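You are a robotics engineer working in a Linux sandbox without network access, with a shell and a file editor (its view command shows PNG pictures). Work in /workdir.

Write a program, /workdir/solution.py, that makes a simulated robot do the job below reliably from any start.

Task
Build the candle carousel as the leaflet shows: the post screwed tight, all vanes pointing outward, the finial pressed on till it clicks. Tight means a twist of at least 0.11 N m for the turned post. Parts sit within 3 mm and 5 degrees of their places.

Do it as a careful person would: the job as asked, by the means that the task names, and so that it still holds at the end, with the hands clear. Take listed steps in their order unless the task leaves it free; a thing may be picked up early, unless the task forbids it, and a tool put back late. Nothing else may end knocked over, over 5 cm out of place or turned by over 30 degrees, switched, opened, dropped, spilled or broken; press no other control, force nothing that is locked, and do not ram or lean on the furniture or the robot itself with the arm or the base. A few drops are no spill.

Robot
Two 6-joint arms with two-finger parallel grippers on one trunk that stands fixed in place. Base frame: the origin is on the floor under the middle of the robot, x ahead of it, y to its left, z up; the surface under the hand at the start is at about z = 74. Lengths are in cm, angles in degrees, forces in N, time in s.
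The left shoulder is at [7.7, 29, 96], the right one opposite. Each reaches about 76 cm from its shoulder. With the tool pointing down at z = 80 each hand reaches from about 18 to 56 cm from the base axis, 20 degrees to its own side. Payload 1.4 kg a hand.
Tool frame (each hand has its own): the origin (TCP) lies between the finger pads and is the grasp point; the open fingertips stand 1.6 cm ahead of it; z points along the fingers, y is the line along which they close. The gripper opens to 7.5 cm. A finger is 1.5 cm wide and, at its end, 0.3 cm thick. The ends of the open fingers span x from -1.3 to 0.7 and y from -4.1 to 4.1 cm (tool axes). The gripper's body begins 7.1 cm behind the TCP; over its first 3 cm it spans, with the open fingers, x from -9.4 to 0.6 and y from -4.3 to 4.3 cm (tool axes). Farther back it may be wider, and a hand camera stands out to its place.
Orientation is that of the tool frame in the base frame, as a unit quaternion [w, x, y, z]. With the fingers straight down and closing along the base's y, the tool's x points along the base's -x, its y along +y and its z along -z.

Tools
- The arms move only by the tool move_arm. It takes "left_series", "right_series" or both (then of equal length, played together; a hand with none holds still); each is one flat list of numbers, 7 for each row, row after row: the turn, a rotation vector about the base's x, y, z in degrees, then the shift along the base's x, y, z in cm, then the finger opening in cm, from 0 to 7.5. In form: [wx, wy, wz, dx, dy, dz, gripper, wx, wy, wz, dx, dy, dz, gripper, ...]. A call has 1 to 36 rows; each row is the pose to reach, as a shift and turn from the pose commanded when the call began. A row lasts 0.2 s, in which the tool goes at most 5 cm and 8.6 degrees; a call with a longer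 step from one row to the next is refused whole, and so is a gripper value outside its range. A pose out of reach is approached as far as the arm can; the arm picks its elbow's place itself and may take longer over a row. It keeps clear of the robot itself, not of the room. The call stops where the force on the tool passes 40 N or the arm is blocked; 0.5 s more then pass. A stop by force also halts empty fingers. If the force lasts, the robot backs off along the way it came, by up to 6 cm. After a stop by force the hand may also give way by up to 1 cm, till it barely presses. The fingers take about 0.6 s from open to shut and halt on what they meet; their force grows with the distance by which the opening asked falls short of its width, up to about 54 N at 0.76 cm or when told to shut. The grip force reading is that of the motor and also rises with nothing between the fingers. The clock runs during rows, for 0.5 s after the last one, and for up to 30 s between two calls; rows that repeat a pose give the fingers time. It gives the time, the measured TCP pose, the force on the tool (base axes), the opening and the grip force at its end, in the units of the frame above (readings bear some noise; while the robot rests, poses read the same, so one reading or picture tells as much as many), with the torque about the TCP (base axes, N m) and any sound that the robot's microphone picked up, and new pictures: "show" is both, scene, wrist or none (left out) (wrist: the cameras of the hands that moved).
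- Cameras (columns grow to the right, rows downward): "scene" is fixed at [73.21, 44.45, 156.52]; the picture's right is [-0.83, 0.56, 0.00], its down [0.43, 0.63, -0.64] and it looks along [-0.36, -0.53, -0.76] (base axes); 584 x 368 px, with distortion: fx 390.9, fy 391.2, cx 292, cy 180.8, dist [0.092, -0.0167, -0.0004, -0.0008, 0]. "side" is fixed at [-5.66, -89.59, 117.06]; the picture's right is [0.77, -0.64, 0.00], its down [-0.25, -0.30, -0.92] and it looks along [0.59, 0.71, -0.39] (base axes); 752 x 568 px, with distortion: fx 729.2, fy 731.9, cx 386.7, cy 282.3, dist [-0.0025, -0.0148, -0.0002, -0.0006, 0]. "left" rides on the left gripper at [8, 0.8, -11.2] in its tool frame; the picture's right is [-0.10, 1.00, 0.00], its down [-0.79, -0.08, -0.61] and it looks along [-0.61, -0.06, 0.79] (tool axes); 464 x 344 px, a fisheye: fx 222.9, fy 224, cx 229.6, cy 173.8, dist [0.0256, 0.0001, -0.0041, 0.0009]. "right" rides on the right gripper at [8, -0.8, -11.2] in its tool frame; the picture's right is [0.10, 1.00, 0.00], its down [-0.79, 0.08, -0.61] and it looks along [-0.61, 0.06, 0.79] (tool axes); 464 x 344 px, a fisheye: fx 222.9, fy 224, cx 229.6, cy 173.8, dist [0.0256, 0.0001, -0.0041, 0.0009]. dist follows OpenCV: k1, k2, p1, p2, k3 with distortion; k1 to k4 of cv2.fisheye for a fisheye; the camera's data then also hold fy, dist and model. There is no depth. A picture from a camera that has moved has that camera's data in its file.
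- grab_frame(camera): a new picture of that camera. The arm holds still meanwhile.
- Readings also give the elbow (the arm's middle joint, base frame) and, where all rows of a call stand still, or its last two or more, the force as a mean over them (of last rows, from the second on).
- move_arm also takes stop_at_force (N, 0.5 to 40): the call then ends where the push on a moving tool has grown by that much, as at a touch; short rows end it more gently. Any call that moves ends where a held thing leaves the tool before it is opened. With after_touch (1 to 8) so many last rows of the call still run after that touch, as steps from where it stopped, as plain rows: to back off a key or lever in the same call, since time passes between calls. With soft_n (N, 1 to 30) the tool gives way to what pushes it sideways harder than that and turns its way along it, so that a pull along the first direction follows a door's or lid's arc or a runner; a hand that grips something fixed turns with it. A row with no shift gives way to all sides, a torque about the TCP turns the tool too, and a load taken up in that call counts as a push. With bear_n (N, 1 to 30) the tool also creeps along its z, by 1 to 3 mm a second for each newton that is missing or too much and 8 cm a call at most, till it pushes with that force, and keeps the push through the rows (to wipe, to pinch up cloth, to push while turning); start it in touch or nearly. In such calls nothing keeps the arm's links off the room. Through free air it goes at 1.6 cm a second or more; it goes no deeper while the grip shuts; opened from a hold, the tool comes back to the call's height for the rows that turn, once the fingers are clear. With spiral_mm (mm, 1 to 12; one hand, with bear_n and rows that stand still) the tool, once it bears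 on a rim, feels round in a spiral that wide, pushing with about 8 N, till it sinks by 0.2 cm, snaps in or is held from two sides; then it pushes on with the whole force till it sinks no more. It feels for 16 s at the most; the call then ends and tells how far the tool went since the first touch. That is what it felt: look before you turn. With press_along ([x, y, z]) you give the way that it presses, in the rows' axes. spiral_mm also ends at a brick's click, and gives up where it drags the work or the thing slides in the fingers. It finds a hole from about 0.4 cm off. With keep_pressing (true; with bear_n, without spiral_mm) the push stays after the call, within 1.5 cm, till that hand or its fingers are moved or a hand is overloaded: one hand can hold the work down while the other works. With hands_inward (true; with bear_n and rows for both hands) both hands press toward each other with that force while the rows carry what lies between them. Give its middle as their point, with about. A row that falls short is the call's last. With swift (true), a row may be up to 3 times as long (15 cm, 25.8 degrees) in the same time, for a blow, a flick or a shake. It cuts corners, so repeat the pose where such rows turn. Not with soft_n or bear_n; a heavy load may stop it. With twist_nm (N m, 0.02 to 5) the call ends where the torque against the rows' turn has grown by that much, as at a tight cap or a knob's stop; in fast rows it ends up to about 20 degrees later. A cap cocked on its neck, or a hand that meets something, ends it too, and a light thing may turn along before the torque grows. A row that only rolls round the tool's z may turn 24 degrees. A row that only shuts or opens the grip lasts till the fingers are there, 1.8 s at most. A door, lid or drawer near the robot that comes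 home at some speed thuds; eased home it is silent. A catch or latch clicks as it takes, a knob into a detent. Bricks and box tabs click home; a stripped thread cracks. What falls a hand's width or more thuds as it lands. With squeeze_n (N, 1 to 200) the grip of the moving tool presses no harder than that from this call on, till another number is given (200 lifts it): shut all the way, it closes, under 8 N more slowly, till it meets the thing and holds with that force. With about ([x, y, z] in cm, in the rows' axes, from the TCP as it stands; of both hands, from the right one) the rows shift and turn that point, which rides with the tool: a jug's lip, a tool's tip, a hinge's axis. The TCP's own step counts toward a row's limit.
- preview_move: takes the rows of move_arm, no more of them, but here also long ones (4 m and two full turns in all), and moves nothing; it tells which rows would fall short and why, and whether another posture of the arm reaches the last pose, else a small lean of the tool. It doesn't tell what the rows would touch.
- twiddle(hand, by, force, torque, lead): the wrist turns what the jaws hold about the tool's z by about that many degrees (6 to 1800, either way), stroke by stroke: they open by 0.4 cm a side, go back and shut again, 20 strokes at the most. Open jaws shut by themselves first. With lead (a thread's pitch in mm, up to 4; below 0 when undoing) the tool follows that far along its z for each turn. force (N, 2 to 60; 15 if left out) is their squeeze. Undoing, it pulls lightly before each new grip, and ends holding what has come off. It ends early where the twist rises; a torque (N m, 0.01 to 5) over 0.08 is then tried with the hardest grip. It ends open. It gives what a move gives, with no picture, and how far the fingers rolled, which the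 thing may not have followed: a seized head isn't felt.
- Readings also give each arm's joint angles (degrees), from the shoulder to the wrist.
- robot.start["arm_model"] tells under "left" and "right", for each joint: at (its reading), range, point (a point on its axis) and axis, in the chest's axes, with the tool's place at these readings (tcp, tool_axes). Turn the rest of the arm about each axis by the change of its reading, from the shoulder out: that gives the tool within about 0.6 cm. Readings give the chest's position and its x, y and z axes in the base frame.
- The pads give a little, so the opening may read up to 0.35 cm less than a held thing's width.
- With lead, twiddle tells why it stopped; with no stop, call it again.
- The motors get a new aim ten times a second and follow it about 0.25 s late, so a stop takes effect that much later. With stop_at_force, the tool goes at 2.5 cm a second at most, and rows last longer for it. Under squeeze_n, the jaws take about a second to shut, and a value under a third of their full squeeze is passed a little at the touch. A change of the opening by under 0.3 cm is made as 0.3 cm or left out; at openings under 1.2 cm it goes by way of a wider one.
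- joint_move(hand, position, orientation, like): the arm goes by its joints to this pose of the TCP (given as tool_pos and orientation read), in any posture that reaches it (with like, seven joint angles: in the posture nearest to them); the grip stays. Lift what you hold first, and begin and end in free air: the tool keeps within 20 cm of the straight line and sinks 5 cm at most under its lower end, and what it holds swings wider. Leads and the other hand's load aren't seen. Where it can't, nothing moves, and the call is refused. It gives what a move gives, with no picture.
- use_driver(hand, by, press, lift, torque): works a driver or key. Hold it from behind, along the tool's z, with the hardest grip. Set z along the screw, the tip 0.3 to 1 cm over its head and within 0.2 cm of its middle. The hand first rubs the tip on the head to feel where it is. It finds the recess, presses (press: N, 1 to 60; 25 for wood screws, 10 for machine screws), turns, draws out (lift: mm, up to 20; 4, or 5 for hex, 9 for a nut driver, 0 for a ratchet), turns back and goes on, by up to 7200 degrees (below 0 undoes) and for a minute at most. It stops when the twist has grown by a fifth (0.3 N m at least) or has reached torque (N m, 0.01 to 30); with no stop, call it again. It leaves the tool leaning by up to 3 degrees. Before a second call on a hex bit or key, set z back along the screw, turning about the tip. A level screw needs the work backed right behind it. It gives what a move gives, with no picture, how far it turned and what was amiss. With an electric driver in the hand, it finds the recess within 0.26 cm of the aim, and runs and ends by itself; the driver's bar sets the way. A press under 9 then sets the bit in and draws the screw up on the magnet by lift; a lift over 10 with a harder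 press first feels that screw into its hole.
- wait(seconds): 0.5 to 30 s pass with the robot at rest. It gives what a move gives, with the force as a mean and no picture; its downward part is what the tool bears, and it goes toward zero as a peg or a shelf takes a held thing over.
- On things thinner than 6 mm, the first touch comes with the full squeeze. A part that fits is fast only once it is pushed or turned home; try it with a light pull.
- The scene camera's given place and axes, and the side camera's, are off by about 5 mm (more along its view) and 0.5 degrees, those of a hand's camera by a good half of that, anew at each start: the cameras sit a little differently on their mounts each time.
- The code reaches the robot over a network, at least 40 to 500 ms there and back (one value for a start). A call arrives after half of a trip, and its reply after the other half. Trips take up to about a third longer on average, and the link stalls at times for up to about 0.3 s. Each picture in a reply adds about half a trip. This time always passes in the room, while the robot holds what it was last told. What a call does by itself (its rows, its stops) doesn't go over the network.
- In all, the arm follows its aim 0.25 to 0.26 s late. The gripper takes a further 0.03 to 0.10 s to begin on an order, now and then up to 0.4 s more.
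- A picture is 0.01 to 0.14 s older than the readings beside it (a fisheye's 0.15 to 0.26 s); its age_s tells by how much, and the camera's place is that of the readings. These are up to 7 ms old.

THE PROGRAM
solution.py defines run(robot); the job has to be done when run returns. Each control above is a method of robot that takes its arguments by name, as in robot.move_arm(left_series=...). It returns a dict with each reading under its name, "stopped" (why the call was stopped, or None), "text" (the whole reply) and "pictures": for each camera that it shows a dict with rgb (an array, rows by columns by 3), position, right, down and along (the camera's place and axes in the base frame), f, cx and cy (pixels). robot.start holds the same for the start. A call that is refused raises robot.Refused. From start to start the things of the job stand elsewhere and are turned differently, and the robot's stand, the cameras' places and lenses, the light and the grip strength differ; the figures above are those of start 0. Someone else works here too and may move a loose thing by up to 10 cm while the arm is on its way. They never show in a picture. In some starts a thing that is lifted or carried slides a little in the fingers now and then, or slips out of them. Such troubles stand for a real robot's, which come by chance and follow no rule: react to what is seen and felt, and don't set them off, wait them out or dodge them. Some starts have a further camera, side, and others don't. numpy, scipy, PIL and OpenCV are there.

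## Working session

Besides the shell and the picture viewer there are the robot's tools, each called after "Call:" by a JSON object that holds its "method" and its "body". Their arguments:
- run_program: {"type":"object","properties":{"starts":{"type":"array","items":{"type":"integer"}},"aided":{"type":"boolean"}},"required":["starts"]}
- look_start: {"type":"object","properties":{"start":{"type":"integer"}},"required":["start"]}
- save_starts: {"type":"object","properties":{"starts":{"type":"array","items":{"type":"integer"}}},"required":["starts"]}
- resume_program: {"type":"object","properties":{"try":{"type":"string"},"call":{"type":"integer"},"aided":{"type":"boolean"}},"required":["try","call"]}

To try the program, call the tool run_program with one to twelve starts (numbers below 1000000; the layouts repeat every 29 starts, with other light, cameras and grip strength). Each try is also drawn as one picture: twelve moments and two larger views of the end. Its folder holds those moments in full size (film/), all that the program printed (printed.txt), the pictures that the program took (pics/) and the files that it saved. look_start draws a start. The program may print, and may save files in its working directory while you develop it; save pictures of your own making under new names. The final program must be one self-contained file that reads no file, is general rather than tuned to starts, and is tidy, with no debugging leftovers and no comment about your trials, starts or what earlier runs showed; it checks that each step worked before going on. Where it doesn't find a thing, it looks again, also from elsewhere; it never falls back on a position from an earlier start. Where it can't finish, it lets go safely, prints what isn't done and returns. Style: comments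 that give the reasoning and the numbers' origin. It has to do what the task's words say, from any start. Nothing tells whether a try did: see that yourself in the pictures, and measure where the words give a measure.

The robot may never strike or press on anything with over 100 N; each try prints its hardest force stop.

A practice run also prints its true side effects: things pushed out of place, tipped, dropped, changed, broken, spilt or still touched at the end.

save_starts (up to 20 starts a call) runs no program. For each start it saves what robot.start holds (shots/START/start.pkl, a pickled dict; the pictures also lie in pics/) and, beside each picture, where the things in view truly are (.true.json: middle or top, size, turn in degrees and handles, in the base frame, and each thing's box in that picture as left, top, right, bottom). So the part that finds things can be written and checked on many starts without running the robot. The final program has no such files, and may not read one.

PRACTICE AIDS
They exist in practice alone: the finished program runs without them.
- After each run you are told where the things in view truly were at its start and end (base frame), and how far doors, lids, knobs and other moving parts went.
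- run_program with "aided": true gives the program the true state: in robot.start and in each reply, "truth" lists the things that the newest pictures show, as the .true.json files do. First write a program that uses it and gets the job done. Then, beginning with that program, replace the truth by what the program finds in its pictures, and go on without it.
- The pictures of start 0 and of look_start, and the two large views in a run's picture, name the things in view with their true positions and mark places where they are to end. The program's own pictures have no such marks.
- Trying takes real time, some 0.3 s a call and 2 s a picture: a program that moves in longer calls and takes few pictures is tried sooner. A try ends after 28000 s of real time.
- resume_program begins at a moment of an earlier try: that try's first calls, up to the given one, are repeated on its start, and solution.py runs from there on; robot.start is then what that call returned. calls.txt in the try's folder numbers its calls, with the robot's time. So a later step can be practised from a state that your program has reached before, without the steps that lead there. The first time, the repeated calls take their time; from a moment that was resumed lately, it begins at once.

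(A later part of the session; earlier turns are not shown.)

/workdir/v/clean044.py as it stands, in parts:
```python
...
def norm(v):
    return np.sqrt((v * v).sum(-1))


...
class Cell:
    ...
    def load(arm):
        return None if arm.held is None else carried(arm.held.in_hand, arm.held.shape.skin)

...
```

```bash
cd /workdir && cat src/55_search.py; sed -n '/def recover/,$p' src/70_survey.py
```

```text
# ---------------------------------------------------------------------------------------------
# Finding loose parts: carve away all that shows mat, then try the shapes in what is left.
# ---------------------------------------------------------------------------------------------

def attitudes(kind, usual):
    """The usual ways for a part to rest, or all ways to lean; so dense that an end is under 1 cm off."""
    if kind == "base" or usual:
        stands = np.eye(4)[None][:kind in ("base", "hub", "socket", "finial")]
        return np.concatenate([stands] + ([turn(Z, np.arange(0, 360, 5)) @ LIES[kind]] if kind in LIES else []))
    if kind == "vane":
        yaw, pitch, roll = grid(np.arange(0, 360, 10), np.arange(-38, 33, 10), np.arange(-82, 270, 20))
        return turn(Z, yaw) @ turn(Y, pitch) @ turn(X, roll)
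    if kind == "post":
        yaw, tilt = grid(np.arange(0, 360, 5), np.arange(70, 111, 5))
    else:
        yaw, tilt = grid(np.arange(0, 360, 15), np.arange(10, 171, 10))
    return turn(Z, yaw) @ turn(Y, tilt)


class Carving:
    """The layer over the bench in small cubes, each with how far at least it is from any thing."""
    STEP, KINDS = 0.4, tuple(COUNTS)
    floor = TABLE

    def __init__(self, views, bench, low, high):
        self.views, self.bench = views, bench
        self.low = np.array([low[0], low[1], TABLE - 0.6])
        axes = [np.arange(a, b, self.STEP) for a, b in zip(self.low, (high[0], high[1], TABLE + 7.5))]
        self.size = np.array([len(a) for a in axes])
        # One picture may err, as at a glint, so the second largest distance counts.
        largest, self.far = np.zeros((2, self.size.prod()), np.float32)
        looks = np.zeros(len(largest), int)
        for view in views:
            distances = view.open_mat()
            undecided = np.flatnonzero(self.far < 0.9)
            for k in np.array_split(undecided, 1 + len(undecided) // 100000):
                P = moved(inverse(view.pose), self.points(k))
                uv = view.project(P)
                seen = view.framed(P, uv)
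                k, (u, v) = k[seen], np.rint(uv[seen]).astype(int).T
                far = np.maximum(distances[v, u] - 1.5, 0) * norm(P[seen]) / view.focal[0]
                self.far[k] = np.maximum(self.far[k], np.minimum(largest[k], far))
                largest[k] = np.maximum(largest[k], far)
                looks[k] += 1
        self.far = np.maximum(self.far, largest / 2)
        self.far.reshape(self.size)[axes[0] > bench.pose[0, 3] + 1.5, :, 0] = 9     # under the bench top
        self.solid = np.exp(-(self.far / 0.3) ** 2)
        self.known = np.zeros(len(self.far), bool)
        # Seeds are cubes that stand against the mat in some picture, and that no known thing explains.
        self.seeds = np.flatnonzero((self.far < 0.1) & (looks >= 2))
        over = moved(inverse(bench.pose), self.points(self.seeds))
        self.seeds = self.seeds[(over[:, 0] > -1) & (np.abs(over[:, 1]) < BENCH_HALF_WIDTH - 1) & (over[:, 2] > 0.3)
                                & (bench.furniture().clearance(spheres(self.points(self.seeds))[:, None]) > 0.6)]
        self.odd = []
        for view in views:
            ground = self.ground(self.seeds, view)
            x, y, _ = moved(inverse(bench.pose), ground).T
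            odd = (x > 0.5) & (x < BENCH_DEPTH - 8) & (np.abs(y) < BENCH_HALF_WIDTH - 1.5)
            odd[odd] = view.colours(ground[odd])[1]
            self.odd.append(odd)
        self.explain(Solids.join([bench.solids(), bench.furniture().grown(0.8)]))

    def points(self, index):
        return self.low + self.STEP * np.stack(np.unravel_index(index, self.size), -1)

    def index(self, points):
        cell = np.rint((points - self.low) / self.STEP).astype(int)
        return np.ravel_multi_index(np.moveaxis(cell, -1, 0), self.size, mode="clip")

    def ground(self, index, view):
        """Where a view's rays through these cubes meet the bench top."""
        points, eye = self.points(index), view.pose[:3, 3]
        return eye + (points - eye) * ((eye[2] - TABLE - 0.05) / np.maximum(eye[2] - points[:, 2], 0.1))[:, None]

    def explain(self, solids):
        """Take note of something that is known to be there."""
        self.known[self.seeds[solids.clearance(spheres(self.points(self.seeds))[:, None]) < -0.1]] = True
        for view, odd in zip(self.views, self.odd):
            odd[odd] = ~solids.grown(0.35).hide(self.ground(self.seeds[odd], view), view.pose[:3, 3])

    def unexplained(self):
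        return self.points(self.seeds[np.sum(self.odd, 0) >= 2])

    def guesses(self, kind, count, usual):
        """The likeliest poses of such a part: its skin in what is left, its halo in what is gone."""
        shape, poses, seeds = SHAPES[kind], attitudes(kind, usual), self.unexplained()
        if not len(poses) or not len(seeds) or kind not in self.KINDS:
            return []
        poses[:, :3, 3] = -poses[:, :3, :3] @ shape.middle
        marks, halo = moved(poses, shape.marks), moved(poses, shape.halo)
        fits, odd, found = np.where(self.known, 0, self.solid), np.zeros(self.size), []
        odd.flat[self.seeds] = np.minimum(np.sum(self.odd, 0) / 4, 1)
        explains = fits * (0.4 + 0.6 * ndimage.maximum_filter(odd, 3).ravel())
        for at in range(0, len(poses), 25):
            lift = seeds[:, 2] - self.floor + marks[at:at + 25, :, 2].min(1)[:, None]
            sunk = 1.1 if kind == "post" and not usual else 0.35      # its foot may hang over the bench's edge
            i, j = np.nonzero((lift > -sunk) & (lift < (0.35 if usual else 2.4)))
            i += at
            for mark in range(8):
                keep = self.far[self.index(seeds[j] + marks[i, mark])] < 0.7
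                i, j = i[keep], j[keep]
            i, j = (a[::1 + len(i) // 3000] for a in (i, j))
            score = (explains[self.index(seeds[j, None] + marks[i])].mean(1)
                     - 0.6 * fits[self.index(seeds[j, None] + halo[i])].mean(1))
            found.append(np.c_[score, i, j][np.argsort(-score)[:1500]])
        found = np.vstack(found)
        i, j = found[np.argsort(-found[:, 0])[:40000], 1:].astype(int).T
        poses = shift(*seeds[j].T) @ poses[i]
        ends = moved(poses, shape.marks[:6] if kind == "vane" else np.outer([0, 2], shape.middle))
        out = []
        while len(poses) and len(out) < count:
            out.append(poses[0])
            other = norm(ends - ends[0]).max(1) > 1.6
            poses, ends = poses[other], ends[other]
        return out

    def allows(self, thing):
        marks = moved(thing.pose, thing.shape.marks)
        inside = ((marks > self.low) & (marks < self.low + self.STEP * self.size)).all(1)
        return inside.any() and np.mean(self.far[self.index(marks[inside])] < 0.6) > 0.85


class OverBase(Carving):
    """The layer over the base, where no mat shows. Its wood has a warmth of 0.2 to 0.35; wax, brass
    and the finial's paint have 0.5 to 0.75."""
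    KINDS = ("taper", "socket", "finial")

    def __init__(self, views, base, scene):
        self.floor, self.size = base.pose[2, 3] + BASE_TOP, np.array([61, 61, 16])
        self.low = np.r_[base.pose[:2, 3] - 12, self.floor - 0.6]
        points, looks, votes = self.points(np.arange(self.size.prod())), 0, 0
        for view in views:
            rgb, seen = view.colours(points)
            seen[seen] = ~scene.hide(points[seen], view.pose[:3, 3])
            looks, votes = looks + seen, votes + (seen & (warmth(rgb) > 0.42))
        self.solid, self.known = (votes + 0.5) / (looks + 1), scene.clearance(spheres(points)[:, None]) < 0.1
        self.far, self.seeds = 1 - self.solid, np.flatnonzero(self.solid > 0.75)
        self.odd = np.ones((4, len(self.seeds)), bool)
        self.explain(scene)

    def explain(self, solids):
        self.odd &= solids.clearance(spheres(self.points(self.seeds))[:, None]) > 0.45

    def bears(self, thing):
        """A guess that ends in the air has fitted itself onto a standing taper."""
        return abs(moved(thing.pose, thing.shape.marks)[:, 2].min() - self.floor) < 0.45


def tells_of(ray):
    """What a look along a ray tells of a point's place, as an information matrix; 1 from 20 cm."""
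    return (np.eye(3) - unit(ray)[..., None] * unit(ray)[..., None, :]) / (norm(ray)[..., None, None] / 20) ** 2


def telling_views(views, thing, scene, count):
    """Those views that see the thing largest and from the most different sides."""
    points, tells = moved(thing.pose, thing.shape.marks[:12]), []
    for view in views:
        eye = view.pose[:3, 3]
        share = (view.colours(points)[1] & ~scene.hide(points, eye)).mean()
        tells.append(share * tells_of(thing.middle - eye))
    tells, known, chosen = np.array(tells), 0.04 * np.eye(3), []
    for _ in range(count):
        k = np.argmax(np.linalg.det(known + tells))
        if tells[k].any():
            chosen.append(views[k])
        known, tells[k] = known + tells[k], 0
    return chosen


def turn_to_holes(views, thing):
    """Turn a base or hub about its axis till its holes lie on the darkest spots."""
    holes = BASE_HOLES if thing.kind == "base" else HUB_HOLES
    yaws = np.fft.ifftshift(np.arange(-180 / len(holes), 180 / len(holes), 1.5))     # beginning with no turn
    points = (thing.pose @ turn(Z, yaws)[:, None] @ holes)[..., :3, 3]
    dark = np.zeros(len(yaws))
    for view in views:
        rgb, seen = view.colours(points.reshape(-1, 3))
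        if seen.any():
            light = rgb[:, 0] / max(np.median(rgb[seen, 0]), 1)
            dark += (seen * np.clip(1 - light, 0, 0.6)).reshape(len(yaws), -1).sum(1)
    thing.pose = thing.pose @ turn(Z, yaws[np.argmax(ndimage.uniform_filter1d(dark, 3, mode="wrap"))])


def settle(views, thing, others):
    """Fit a guess to the pictures. Returns the share of its edges that they bear out."""
    scene = Solids.join(t.solids() for t in others)
    views = telling_views(views, thing, scene, 6)
    if len(views) < 2:
        return 0.0
    things = others + [thing]
    upright = thing.tilt < 1 and thing.pose[2, 3] < TABLE + 0.36
    adjust(views, {thing: 2 * (STANDING if upright else LYING)}, things, [8, 6, 4, 3], camera_doubt=None)
    if upright or thing.kind in ("base", "hub") and thing.tilt < 4 and abs(thing.pose[2, 3] - TABLE) < 0.3:
        thing.pose = frame(thing.pose[:3, 0], UP, np.r_[thing.pose[:2, 3], TABLE])
        if thing.kind in ("base", "hub"):
            turn_to_holes(views, thing)
        adjust(views, {thing: STANDING}, things, [4, 3, 2], camera_doubt=None)
    share, count = support(views, thing, Solids.join([scene, thing.solids()]))
    if thing.kind == "vane":    # the blade looks alike both ways round; the peg's place must not show mat
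        peg = [view.colours(moved(thing.pose, box((0,), (0,), (-0.5, -1.0)))) for view in views]
        share -= 0.4 * np.mean([is_mat(rgb) & seen for rgb, seen in peg])
    return share * min(1, count / 60)


def overlaps(thing, others):
    """Whether a guess lies for a good part inside something known."""
    gaps = Solids.join(t.solids() for t in others).clearance(spheres(moved(thing.pose, thing.shape.marks))[:, None])
    return np.mean(gaps < 0.2) > 0.45 or np.mean(gaps < 0.6) > 0.65


def can_rest(thing, bench, others, seats):
    """Whether a part could be where it was fitted: in a rack's seat, or on something and in nothing."""
    if any(norm(thing.pose[:3, 3] - seat[:3, 3]) < 0.7 for seat in seats):
        return True
    points = moved(thing.pose, thing.shape.marks)
    gap = Solids.join(t.solids() for t in [bench] + others).clearance(spheres(points))
    return -0.5 < min(gap, bench.height_of(thing)) < 0.7 and bench.furniture().clearance(spheres(points)) > -0.5


def find_parts(views, bench, known, low, high, least):
    """The parts that are not among the known ones, as far as these views show them between two corners
    and bear out the least share of their edges. Also returns places where something more may be."""
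    carvings, found, doubtful = [Carving(views, bench, low, high)], [], []
    for thing in known:
        carvings[0].explain(thing.solids())
        if thing.kind == "base" and thing.tilt < 1:
            carvings.append(OverBase(views, thing, Solids.join(t.solids() for t in known)))
    seats = {"taper": bench.pose @ TAPER_RACK_SEATS, "vane": bench.pose @ VANE_RACK_HOLES @ DROOP,
             "socket": bench.pose @ SOCKET_RACK_HOLES @ shift(z=-DISH)}
    # A blade turned over, or a taper or post turned end over end, looks much the same.
    twins = {"vane": BLADE @ turn(X, 180) @ inverse(BLADE), "taper": shift(z=6.3) @ turn(X, 180),
             "post": shift(z=POST_TIP) @ turn(X, 180)}

    def missing(kind):
        return COUNTS[kind] - sum(t.kind == kind for t in known + found)

    def take(thing):
        found.append(thing)
        for carving in carvings:
            carving.explain(thing.solids())

    for carving, usual in product(carvings, (True, False)):
        for kind in filter(missing, COUNTS):
            for pose in list(seats.get(kind, ())) * usual + carving.guesses(kind, 3 * missing(kind) + 5, usual):
                tries = [Thing(kind, pose)]
                if not missing(kind) or overlaps(tries[0], known + found) or not carving.allows(tries[0]):
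                    continue
                shares = [settle(views, tries[0], [bench] + known + found)]
                while kind in twins and len(tries) < 3 and shares[-1] == max(shares) > 0.25 and shares[-1] < 0.9:
                    tries.append(Thing(kind, tries[-1].pose @ twins[kind]))
                    shares.append(settle(views, tries[-1], [bench] + known + found))
                best = tries[np.argmax(shares)]
                if (not overlaps(best, known + found) and can_rest(best, bench, known + found, seats.get(kind, ()))
                        and (carving is carvings[0] or carving.bears(best))):
                    take(best) if max(shares) > 0.66 else doubtful.append((max(shares), best))
    hints = []
    for share, thing in sorted(doubtful, key=lambda pair: -pair[0]):
        if missing(thing.kind) and not overlaps(thing, known + found):
            take(thing) if share > least else hints.append(thing)
    return found, [t.middle for t in hints if missing(t.kind) and not overlaps(t, known + found)]
    def recover(self, centre=None):
        """Find whatever is missing: near where it was, then anywhere, then where something seemed to be."""
        places = [] if centre is None else [centre]
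        for _ in range(6):
            if not self.missing():
                return
            if places:
                centre = places.pop(0)
                places = [place for place in places if norm(place - centre) > 8]
                self.search(centre)
            else:
                places = self.search()[:4]
        if self.missing():
            raise Failed("not found: " + ", ".join(self.missing()))

    def survey(self):
        self.parts = []
        self.lock_on()
        hints = self.search()
        self.last_seen = hints[0] if hints else None
```

```bash
cd /workdir && python3 pm.py 046_start249:126:176; cp v/a.png v/b.png; for f in 126 130 132 141 151; do python3 -c "
import json;j=json.load(open('runs/046_start249/pics/${f}_left.json'));print($f,j['position'],j['along'])"; done; grep -n "BENCH_HALF_WIDTH\|BENCH_DEPTH" src/40_shapes.py src/50_vision.py | head; sed -n '/def search/,/def recover/p' src/70_survey.py; cat src/75_grasps.py
```

```text
['126_left.png', '130_left.png', '132_left.png', '141_left.png', '151_left.png', '153_left.png', '155_right.png', '157_left.png', '160_right.png', '162_left.png', '164_right.png', '167_left.png', '169_right.png', '171_left.png', '173_right.png', '176_left.png']
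126 [54.47, 37.72, 90.54] [-0.0174, -0.6544, -0.756]
130 [53.69, 32.85, 93.29] [0.0152, 0.0338, -0.9993]
132 [53.53, 31.33, 91.0] [0.0289, 0.0306, -0.9991]
141 [53.71, 30.87, 92.56] [0.0058, 0.0297, -0.9995]
151 [43.67, 10.27, 91.4] [0.1762, 0.9656, -0.1911]
src/40_shapes.py:96:BENCH_DEPTH, BENCH_HALF_WIDTH = 66.9, 64.8
src/40_shapes.py:103:WALLS = Solids.around(box((54, 70), (-70, 70), (0, 13)), box((BENCH_DEPTH, 90), (-80, 80), (0, 90)),
src/40_shapes.py:104:                      box((-40, 90), (BENCH_HALF_WIDTH + 3, 90), (0, 90)))
    def search(self, centre=None, radius=14):
        """Look for the missing parts round a place, or all over the bench."""
        low, high = self.bench.pose[:2, 3] + (-9, -BENCH_HALF_WIDTH), self.bench.pose[:2, 3] + (55, BENCH_HALF_WIDTH)
        points = self.bench_points(6 if centre is None else 3)
        if centre is not None:
            low, high = np.maximum(low, centre[:2] - radius - 6), np.minimum(high, centre[:2] + radius + 6)
            points = points[np.argsort(norm(points[:, :2] - centre[:2]))[:int(radius ** 2 / 3)]]
        # Till they are found, the whole layer that they may fill is kept clear of.
        height = 8.5 if "taper" in self.missing() else 5.5
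        if "base" in self.missing():
            tops = [t.middle[2] + t.shape.size - t.line()[-1].pose[2, 3] for t in self.parts if t.host]
            height = max([height] + tops)
        self.clutter = Solids.around(box(*zip(low, high), (TABLE, TABLE + height)))
        known, first = np.zeros((len(points), 3, 3)), not self.parts
        if first:
            known = self.in_sight(np.array([view.pose for view in self.views]), points).sum(0)
        else:
            self.views = []
        count, least_height = (7, 8) if centre is None else (4, 4)
        try:
            self.sweep(points, known, count, np.add((12, 22), max(height, least_height)))
        finally:
            self.clutter = Solids.around()
        return self.make_out(low, high, first)

    def make_out(self, low, high, first):
        """Find parts in the views. Those that show clearly serve as marks to place the cameras better
        for the rest. Returns places that are worth a closer look."""
        hints = []
        for least in (0.58, 0.54, 0.48):
            if first:
                self.calibrate([8, 5, 3, 2])
            for view in self.views * (not first):
                adjust([view], {}, self.things(), [5, 3, 2], self.things())
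            if not (self.missing() and self.views):
                break
            known = [t for t in self.parts if t.in_hand is None]
            found, hints = find_parts(self.views, self.bench, known, low, high, least)
            for thing, seat in product(found, self.bench.pose @ TAPER_RACK_SEATS):
                off = norm(thing.middle - seat[:3, 3] - thing.shape.middle)
                if thing.kind == "taper" and thing.tilt < 6 and off < 0.6:
                    thing.pose = thing.anchor = seat    # the rack tells its place better than the pictures do
            for thing in found:
                thing.tries = self.tries.pop(thing.kind, 0)
            self.parts += found
            trace("found", len(found), [(t.kind, np.round(t.middle, 1), round(t.tilt)) for t in found[:3]], "missing", self.missing(), np.round(hints[:3]).tolist())
        return hints

    def recover(self, centre=None):


# ---------------------------------------------------------------------------------------------
# Ways to hold each part: tool poses in the part's frame.
# ---------------------------------------------------------------------------------------------

FINGERTIP = FINGER[0][0]
ROUND = turn(Z, np.arange(0, 360, 15))


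class Grasps:
    """For each grasp: the tool's pose, the width between the pads, how much wider the fingers open
    for it, what speaks against it, and whether the part can be fitted in it or only moved."""

    def __init__(self, rows, squeeze, turns=ROUND):
        self.poses, self.width, self.slack, self.cost, self.fits = (np.array(column) for column in zip(*rows))
        self.squeeze, self.turns = squeeze, turns
        self.opening = self.width + self.slack

    def opening_for(self, which, slew):
        """Askew, the part is wider, and the fingers' own width of some 2 cm adds to that."""
        slew, blade = np.radians(abs(slew)), self.width[which] < 0.3
        return np.minimum((self.opening[which] + 2.4 * blade * (slew > 0)) / np.cos(slew) + 2 * np.tan(slew), 7.5)


def slewed(tools, degrees):
    """Tool poses turned about the pads: so that they close level, and then about the upright."""
    if not degrees:
        return tools
    pads, closing = shift(*np.moveaxis((tools @ shift(z=1))[..., :3, 3], -1, 0)), tools[..., :3, 1]
    level = unit(np.cross(UP, closing)) * (90 - angle(closing, UP))[..., None]
    level = motion(np.c_[level.reshape(-1, 3), 0 * level.reshape(-1, 3)]).reshape(tools.shape)
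    return pads @ turn(Z, degrees) @ level @ inverse(pads) @ tools


def pinch(point, closing, approach, past):
    """The tool's pose with its fingertips so far past a point."""
    return frame(np.cross(closing, approach), approach, np.array(point, float)) @ shift(z=past - FINGERTIP)


def on_axis(pitch, past, height=0.0, floor=None):
    """A grasp of something round, leaning from its axis; with a floor, just above that."""
    T = pinch(height * UP, np.eye(3)[Y], turn(Y, pitch)[:3, :3] @ -UP, past)
    if floor is None:
        return T
    tips = moved(T, FINGER_POINTS[:, :3])
    return shift(z=floor - tips[np.abs(tips[:, 0]) < 4.2, 2].min()) @ T


def grasps_of(kind, rows, squeeze, turns=ROUND):
    """The rows, less those in which the hand would run into another piece of the same part."""
    solids = SHAPES[kind].solids
    rows = [row for row in rows if solids.clearance(carried(row[0], hand_spheres(row[1] + 0.3))) > -0.4]
    return Grasps(rows, squeeze, turns)


def lying(pitch, height, radius):
    """A grasp of something thin, as deep as the bench allows when it lies on that."""
    pitch_cos, pitch_sin = np.abs(turn(Y, pitch)[0, ::2][:2])
    return on_axis(pitch, min((radius - 0.2 - 0.7 * pitch_cos) / pitch_sin, 0.3), height)


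def vane_grasps():
    """Its block is held by either pair of sides. Lying, it offers only the pair across the blade's
    root, where the fingertips must stop at the blade. To move it, its ends or its blade will do,
    and close by a rack its peg, the top of its block or the edge of its blade."""
    rows, shape = [], SHAPES["vane"]
    face = box((0,), np.linspace(-0.55, 0.55, 8), np.linspace(0.05, 1.67, 12))
    block, blade = Solids.around(shape.clouds[0]), Solids.around(shape.clouds[2])
    wheel = Solids.join([SHAPES["hub"].solids] + [shape.solids.at(T @ DROOP) for T in HUB_HOLES[1:]])

    def fits(T, opening):       # whether it could go in as the last one, between five others
        return wheel.clearance(carried(HUB_HOLES[0] @ T @ shift(z=[0, -1, -2]), hand_spheres(opening))).min() > 0.15

    for sign in (1, -1):
        closing = sign * np.eye(3)
        for pitch in range(-45, 46, 15):
            T = pinch((-0.1, 0, 1.05), closing[Y], turn(Y, pitch)[:3, :3] @ -UP, 0.45)
            if blade.clearance(carried(T, hand_spheres(1.2))) > 0:
                rows.append((T, 1.18, 1.2, 0.002 * abs(pitch), fits(T, 2.4)))
            if abs(pitch) < 45:
                rows.append((shift(z=0.45) @ T, 1.18, 1.2, 2.0, False))
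        for lean in range(-100, 101, 20):
            T = pinch((0, 0, -1.0), closing[X], turn(X, lean)[:3, :3] @ UP, 0.3)
            if block.clearance(carried(T, hand_spheres(0.94))) > 0.1:
                rows.append((T, 0.94, 1.4, 2.0, False))
        for edge, lean in product((1, -1), (-40, -15, 15, 40)):
            T = BLADE @ pinch((6.4, 1.4 * edge, 0), closing[Z], -edge * turn(Z, lean)[:3, 1], 0.25)
            rows.append((T, 0.2, 1.4, 2.5, False))
        for lean in (*range(10, 81, 10), 55):
            tries = []
            for across, past in zip(*grid(np.arange(-0.6, 0.7, 0.1), np.arange(-0.9, 0.5, 0.05))):
                T = pinch((0, 0, 0.83), closing[X], turn(X, lean)[:3, :3] @ -UP, past) @ shift(x=across)
                x, _, z = moved(inverse(T), face).T
                covered = (z < FINGERTIP) & (x < FINGER_FRONT) & (x > -0.7 - 0.85 * (FINGERTIP - z))
                if hand_solids(2.0).clearance(carried(inverse(T), spheres(BLADE_ROOT))) > 0.1:
                    tries.append((covered.mean(), T))
            covered, T = max(tries, key=lambda pair: pair[0])
            rows.append((T, 1.38, 1.1, 1.5 - 3 * covered, fits(T, 2.5)))
        for lean in range(0, 360, 15):
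            T = pinch((0, 0, 0.15), closing[Z], turn(Z, lean)[:3, :3] @ np.eye(3)[Y], 0.25)
            rows.append((T, 3.15, 1.6, 0.6, False))
        for lean in range(0, 360, 20):
            T = BLADE @ pinch((5.2, 0, 0), closing[Z], turn(Z, lean)[:3, :3] @ np.eye(3)[Y], 0.3)
            if np.cos(np.radians(lean + 90)) < 0.8:
                rows.append((T, 0.2, 1.4, 1.2, False))
    return grasps_of("vane", rows, 30, np.eye(4)[None])


BLADE_ROOT = moved(BLADE, box((1.05, 1.2), np.linspace(-0.75, 0.75, 9), (-0.1, 0.1)))
PITCHES = (0, 12, -12, 24, -24, 34, -34, 43, -43, 50, -50, 56, -56)
STEEP = tuple(sign * pitch for pitch in range(30, 151, 10) for sign in (1, -1))
FLAT = tuple(sign * pitch for pitch in (40, 46, 52, 128, 134, 140) for sign in (1, -1))     # to reach far
GRASPS = {
    "base": grasps_of("base", [(on_axis(p, 0.5, floor=BASE_TOP + 0.15), 0.46, 1.8, abs(p) / 60, True)
                               for p in PITCHES], 200),
    # An overturned hub offers only its rim.
    "hub": grasps_of("hub", [(on_axis(p, 0.9, floor=HUB_TOP + 0.25), 2.38, 1.8, abs(p) / 90, True) for p in PITCHES]
                  + [(pinch((3.2, 0, HUB_TOP / 2), sign * UP, turn(Z, 180 + lean)[:3, 0], 0.6),
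                      HUB_TOP, 1.6, 2.0, False) for lean in (0, 30, -30, 55, -55) for sign in (1, -1)], 60),
    # Upright, the hand's camera judges the height worst, so the fingers keep farthest from the dish.
    "socket": grasps_of("socket", [(on_axis(p, 0.9, floor=1.9 - (p / 95) ** 2), 1.78, 1.6, abs(p) / 90, True)
                                   for p in PITCHES]
                     + [(on_axis(p, 0.5, 2.5), 1.78, 1.6, 1.5, abs(p) < 75) for p in STEEP if 55 < abs(p) < 95]
                     + [(on_axis(p, 0.25, 2.85), 1.8, 1.6, 1.8, False) for p in (49, -49, 52, -52, 55, -55)]
                     + [(on_axis(p, 0.5, 1.25), 3.4, 1.7, 2.5, False) for p in STEEP if abs(p) > 45], 35),
    "taper": grasps_of("taper", [(on_axis(p, 1.3, 4.4), 1.36, 1.6, abs(p) / 90, True) for p in PITCHES]
                    + [(lying(p, 4.0, 0.68), 1.36, 1.6, 1.5, abs(p) < 75) for p in STEEP], 25),
    # The post is screwed on from above, with the palm just clear of its pin.
    "post": grasps_of("post", [(on_axis(0, FINGERTIP, 11.5), 2.6, 1.6, 0, True)]
                   + [(on_axis(p, 0.8, h), 2.62, 1.8, abs(h - 7) / 8, False) for p in STEEP for h in (6, 8, 10)]
                   + [(on_axis(p, 0.6, 0.8), 4.18, 1.6, 1.6, False) for p in FLAT]
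                   + [(on_axis(p, 0.3, 12.8), 2.1, 1.6, 1.6, False) for p in FLAT], 200),
    "finial": grasps_of("finial", [(on_axis(p, 0.6, 1.2), 2.24, 1.6, abs(p) / 90, abs(p) < 85)
                                   for p in (0, 15, -15) + STEEP + (-75,)], 200),
    "vane": vane_grasps(),
}
# The hub is spun by the pin on its top, lightly, so that the pads slip before the carousel lifts.
PIN_GRASPS = Grasps([(on_axis(p, 0.5, floor=HUB_BOSS + 0.33), 0.76, 2.0, abs(p) / 90, False) for p in PITCHES], 10)
```

View /workdir/v/b.png

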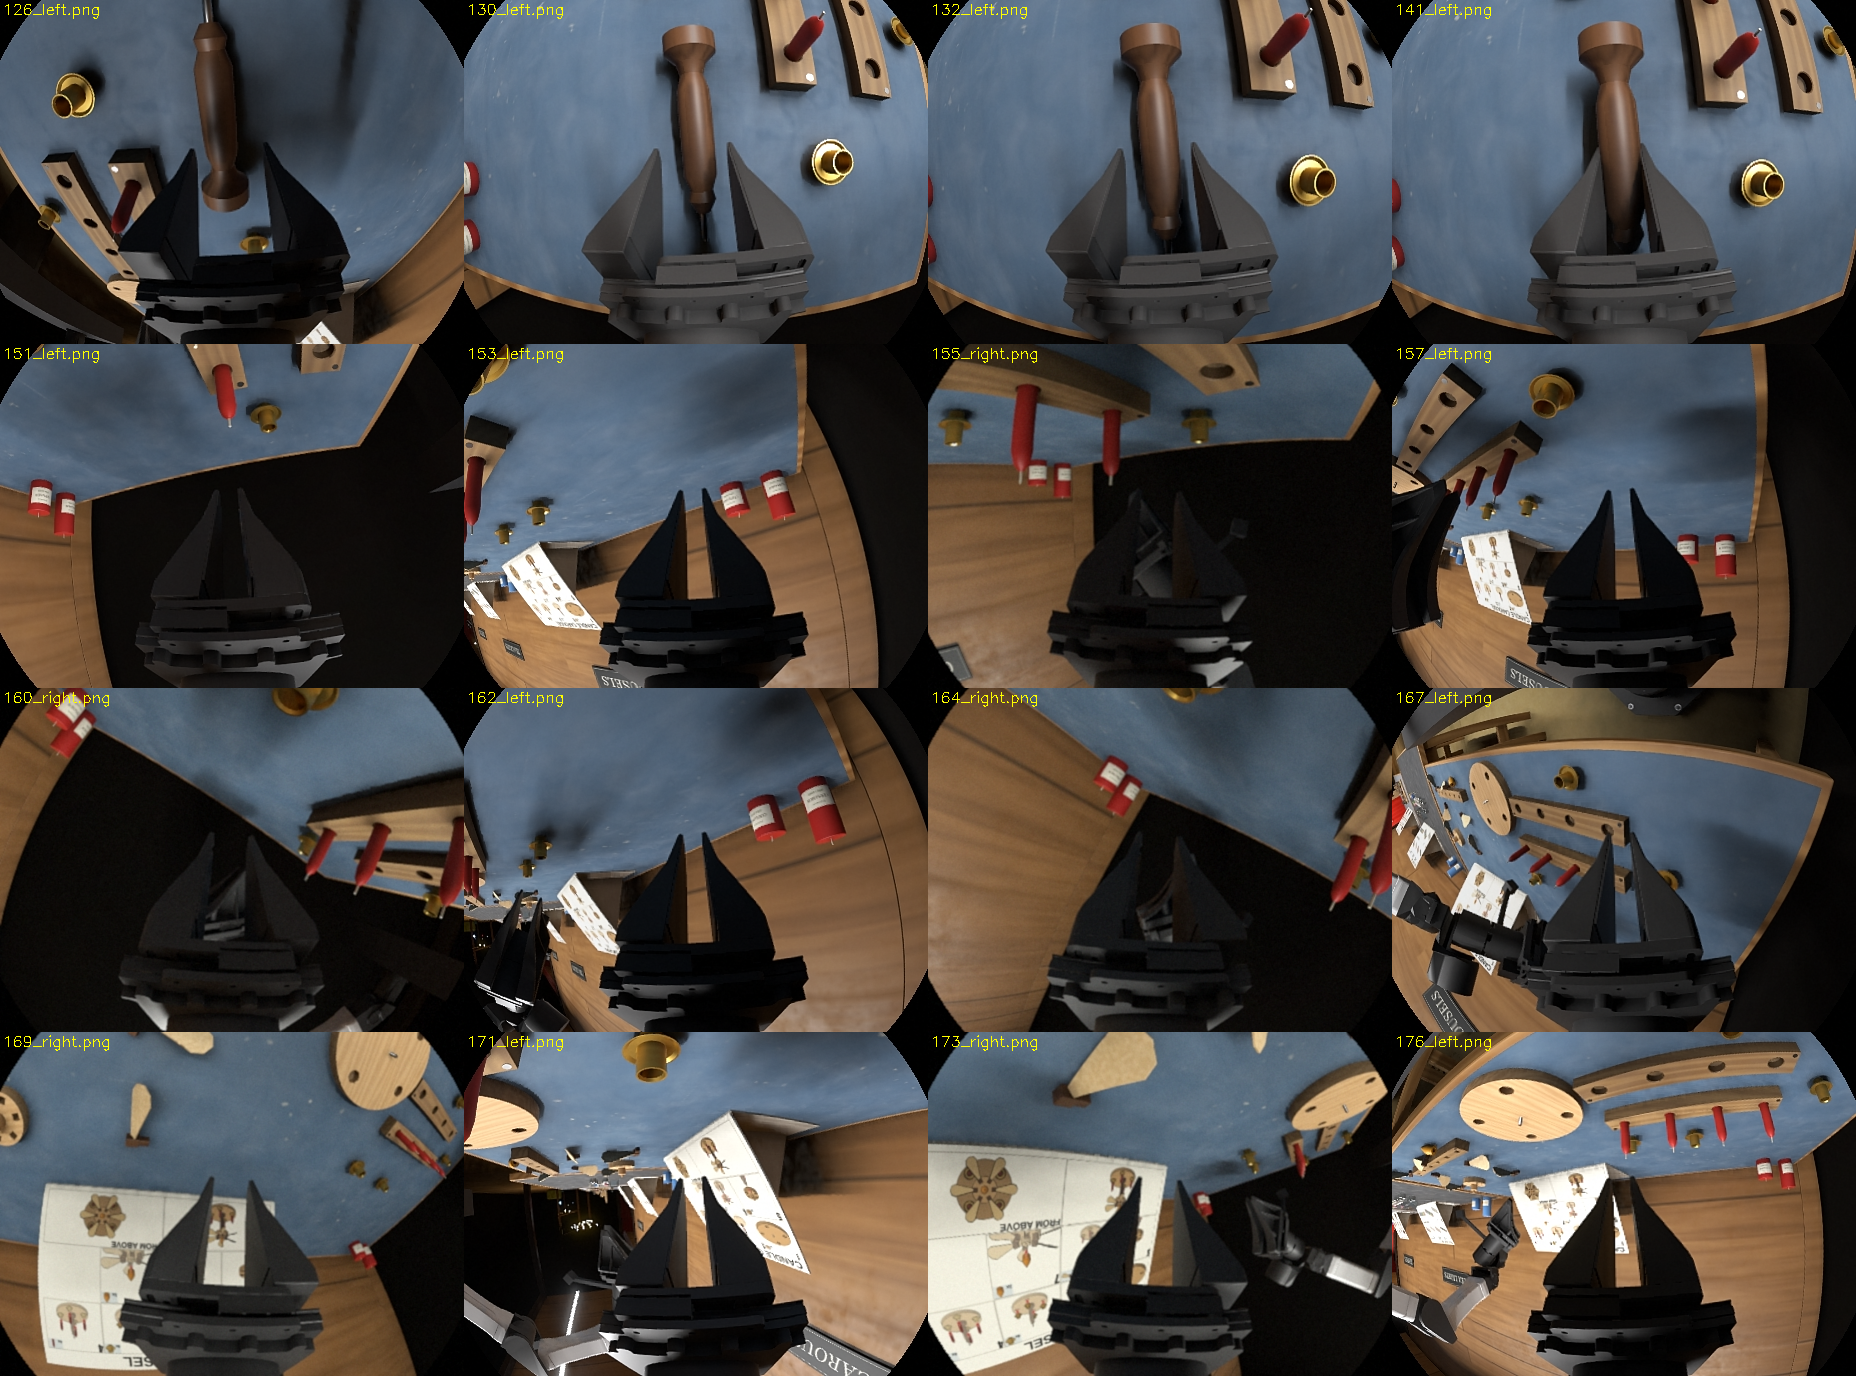

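```bash
cd /workdir && cat dev/common.py dev/full.py; cat > t111.py <<'EOF'
import cv2,numpy as np,glob,sys,os,json
run,lo,hi=sys.argv[1].split(':'); P=np.array(eval(sys.argv[2])); half=float(sys.argv[3])
d=f'/workdir/runs/{run}/pics/'
fs=[f for f in sorted((os.path.basename(f) for f in glob.glob(d+'*.png')),key=lambda f:int(f.split('_')[0])) if int(lo)<=int(f.split('_')[0])<=int(hi)]
c=[]
for f in fs:
    j=json.load(open(d+f[:-3]+'json'))
    if j.get('model')!='fisheye': continue
    v=P-j['position']; p=np.array([j['right'],j['down'],j['along']])@v; r=np.linalg.norm(v)
    th=np.arccos(p[2]/r); u=p[:2]/np.linalg.norm(p[:2])*th*j['f']+[j['cx'],j['cy']]
    if th<.8 and 20<u[1]<170: c.append((r,f,u,j))
ims=[]
for r,f,u,j in sorted(c,key=lambda t:t[0])[:18]:
    im=cv2.imread(d+f); k=100/(half/r*j['f'])
    up=np.array([j['right'][2],j['down'][2]]); a=np.degrees(np.arctan2(up[0],-up[1]))
    M=cv2.getRotationMatrix2D(tuple(u),a,k); M[:,2]+=100-u
    im=cv2.warpAffine(im,M,(200,200),flags=cv2.INTER_CUBIC); cv2.putText(im,f'{f[:-4]} {r:.0f}',(2,14),0,.45,(255,255,0),1); ims.append(im)
while len(ims)%6: ims.append(ims[0]*0)
cv2.imwrite('/workdir/v/a.png',np.vstack([np.hstack(ims[i:i+6]) for i in range(0,len(ims),6)]))
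EOF
python3 t111.py 046_start233:490:2000 "(39.5,22.1,77.9)" 7
```

```text
import pickle, time, sys, os
np.set_printoptions(precision=2, suppress=True, linewidth=170)
class Tap:
    def __init__(s, robot): s.r, s.start, s.n, s.Refused, s.log, s.truth = robot, robot.start, 0, robot.Refused, [], robot.start.get('truth')
    def __getattr__(s, k):
        f = getattr(s.r, k)
        def g(**kw):
            r = f(**kw); s.n += 1; s.truth = r.get('truth') or s.truth
            s.log.append((s.n, k, kw, {a: b for a, b in r.items() if a not in ('pictures', 'truth')}))
            return r
        return g
class Pk(pickle.Pickler):
    def persistent_id(s, o):
        if isinstance(o, Tap): return 'robot'
        if isinstance(o, Shape): return 'S' + [k for k, v in SHAPES.items() if v is o][0]
        if isinstance(o, type) and o.__name__ in ('Arm', 'View', 'Thing', 'Bench', 'Solids', 'Survey', 'Job', 'Hands', 'Fitter', 'Cell', 'Grasps') : return 'C' + o.__name__
class Un(pickle.Unpickler):
    robot = None
    def persistent_load(s, k): return s.robot if k == 'robot' else SHAPES[k[1:]] if k[0] == 'S' else globals()[k[1:]]
def dump(o, fn):
    with open(fn, 'wb') as f: Pk(f).dump(o)
def undump(fn, robot=None):
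    u = Un(open(fn, 'rb')); u.robot = robot; return u.load()
def overlay(view, things, z=2, col=(0, 255, 0)):
    im = cv2.resize(view.image, None, fx=z, fy=z, interpolation=cv2.INTER_CUBIC); im = (255 * (im / 255.) ** .8).astype(np.uint8)
    scene = Solids.join(t.solids() for t in things)
    for t in things:
        for p in view.outline(t, scene)[1]: cv2.circle(im, (int((p[0] + .5) * z * 16 - 8), int((p[1] + .5) * z * 16 - 8)), 14, col, -1, cv2.LINE_AA, 4)
    return im
def sheet(ims, cols, fn='/workdir/v/a.png'):
    ims = list(ims)
    while len(ims) % cols: ims.append(ims[0] * 0)
    cv2.imwrite(fn, np.vstack([np.hstack(ims[j:j + cols]) for j in range(0, len(ims), cols)])[..., ::-1])
def crop(view, t, things, cm=3.5, size=300, draw=True, point=None):
    P = moved(inverse(view.pose), (t.middle if point is None else point)[None]); u, v = view.project(P)[0]; h = cm * view.focal[0] / norm(P[0]); z = size / (2 * h)
    M = np.array([[z, 0, size / 2 - z * u], [0, z, size / 2 - z * v]]); im = cv2.warpAffine(view.image, M, (size, size), flags=cv2.INTER_CUBIC)
    im = (255 * (im / 255.) ** .75).astype(np.uint8); scene = Solids.join(o.solids() for o in things)
    for o in (things if draw == 'all' else [t] if draw else []):
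        for p in view.outline(o, scene)[1]:
            q = M @ np.r_[p, 1]
            if 0 <= q[0] < size and 0 <= q[1] < size: cv2.circle(im, (int(q[0] * 16), int(q[1] * 16)), 18, (0, 255, 0), -1, cv2.LINE_AA, 4)
    return im

T0 = time.time()
class Trace:
    robot = None; f = None
    def __call__(s, *a):
        line = ' '.join(str(x) for x in a).replace('array', '').replace('np.float64', '')
        if s.robot is None: return print(line)
        s.f = s.f or open('trace.txt', 'w')
        s.f.write(f'[{s.robot.n} {time.time() - T0:.0f}s] {line}\n'); s.f.flush()
trace = Trace()
View.fix = np.eye(4)

def save(c, name):
    c.calls = c.robot.n; c.log = c.robot.log; dump(c, name + '.pkl'); trace('SAVED', name, c.calls)
def resume(robot, fn):
    robot = Tap(robot); trace.robot = robot; c = undump('/workdir/runs/' + fn + '.pkl', robot); robot.n = c.calls; c.note(robot.start); return c
def said(r, *skip):
    known = ('time', 'left_', 'right_', 'chest', 'left joints', 'right joints', 'taken', 'stops so far')
    return ' | '.join(l for l in r['text'].split('\n') if not l.startswith(known) and 'truth' not in l[:8])[:400]
SHOTS = []; DUMP = False
def shot(c, t, cm=3.0, point=None):
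    for v in c.views: SHOTS.append(crop(v, t, c.things(), cm, 260, 'all', point))
    os.makedirs('shots', exist_ok=True); sheet(SHOTS[-len(c.views):], len(c.views), 'shots/%d.jpg' % c.robot.n); del SHOTS[:]
    if DUMP:
        r = c.robot; log = getattr(c, 'log', None); c.log = None; os.makedirs('m', exist_ok=True); dump(c, 'm/%d.pkl' % r.n); c.log = log
Arm.strain = np.zeros(6)
Thing.host = Thing.seat = None
def probe(c,part,host,seats,entry,tip,pushes,deeper=0.,dip=.5):
    arm=c.fetch(part,host.pose@seats,entry+1.3); save(c,'got')
    seat,eyes=c.present(arm,host,seats,entry,tip)
    def state(tag,r):
        trace(tag,numbers(inverse(host.pose@seat)@part.pose),r[arm.name+'_ft_force'],arm.gap,said(r))
    at=lambda h: host.pose@seat@shift(z=h)@inverse(part.in_hand)
    for attempt in range(4):
        r=c.glide(arm,at(entry-dip),0.15,learn=False); state('dip',r)
        c.expect(eyes,{t:t.doubt/4 for t in [part]+host.line()},(5,3,2,2)); state('seen',r); shot(c,part,3,moved(part.pose,tip[None])[0])
        if (inverse(host.pose@seat)@part.pose)[2,3]<entry-.2: break
        c.glide(arm,at(entry+.3),0.2); c.line_up(arm,eyes,host,seat,entry+.25,tip)
    else: raise Failed('no entry')
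    for push in pushes:
        if np.hypot(*(inverse(host.pose@seat)@part.pose)[:2,3])>.5: raise Failed('slipped')
        r=c.glide(arm,at(-deeper if not push else min(0,(inverse(host.pose@seat)@part.pose)[2,3])),0.15,learn=False,push=push); state(push,r)
    r=c.glide(arm,arm.pose,learn=False); state('relax',r)
    c.let_go(arm,GRASPS[part.kind].opening[arm.grasp])
    c.expect(eyes,{part:LYING/3,**{t:t.doubt/4 for t in host.line()}},(5,3,2,2)); state('seen',r); shot(c,part,3,moved(part.pose,tip[None])[0])
    part.host,part.seat=host,inverse(host.pose)@part.pose
    return seat
Thing.anchor = None
def upgrade(c):
    for a in c.arms:
        if a.lead[1,1]>1.0: a.lead=np.array([-FRICTION,FRICTION])
    for t in c.parts:
        if t.kind=='taper' and t.host is None and t.in_hand is None:
            S=c.bench.pose@TAPER_RACK_SEATS; t.pose=t.anchor=S[np.argmin(norm(S[:,:3,3]-t.pose[:3,3]))]
        if t.host and t.anchor is None and t.kind!='hub':
            if t.kind=='socket': t.seat=frame(t.seat[:3,0],UP,(BASE_HOLES@shift(z=-DISH))[np.argmin(norm(BASE_HOLES[:,:3,3]-t.seat[:3,3])),:3,3])
            t.anchor=t.seat
    carry_along(c.parts)
Arm.trail = np.zeros((0, 6))
Arm.grasp_spoilt = Arm.adrift = False; Cell.clicked = False
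import traceback
def save_step(c):
    save_step.k = getattr(save_step, 'k', 0) + 1
    v = c.views; c.views = v[-2:]; c.calls = c.robot.n; c.log = []; dump(c, 's%d.pkl' % c.calls); c.views = v
    trace('STEP', c.calls, 'cpu %.0f' % time.process_time(), 'fitted', sum(t.host is not None for t in c.parts))
def trace_failure(c, e):
    trace('FAILURE', repr(e), ' < '.join(f.name for f in traceback.extract_tb(e.__traceback__)[::-1]))
    if not isinstance(e, Failed): trace(traceback.format_exc())
    c.calls = c.robot.n; c.log = c.robot.log[-60:]; v = getattr(c, 'views', []); c.views = v[-6:]; dump(c, 'f%d.pkl' % c.calls); c.views = v
def finish(c):
    try:
        failure = c.work(); c.stand_clear(); trace('END', failure, 'cpu %.0f' % time.process_time()); print('END', failure, 'calls', c.robot.n, 'cpu %.0f' % time.process_time())
    except Exception as e:
        trace_failure(c, e); print('CRASH', traceback.format_exc()[-600:])
    c.log = c.robot.log; c.views = c.views[-6:]; dump(c, 'end.pkl')
    if c.robot.truth:
        import json; json.dump(c.robot.grab_frame(camera='scene').get('truth'), open('truth.json', 'w'))
Thing.leaflet = None; Thing.furniture = Bench.furniture
Thing.height_of = Bench.height_of; Thing.leaflet = shift(42, -22)
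Cell.tries = {}
def run(robot):
    robot = Tap(robot); trace.robot = robot
    finish(Job(robot))/workdir/t111.py:10: RuntimeWarning: invalid value encountered in arccos
  th=np.arccos(p[2]/r); u=p[:2]/np.linalg.norm(p[:2])*th*j['f']+[j['cx'],j['cy']]
```

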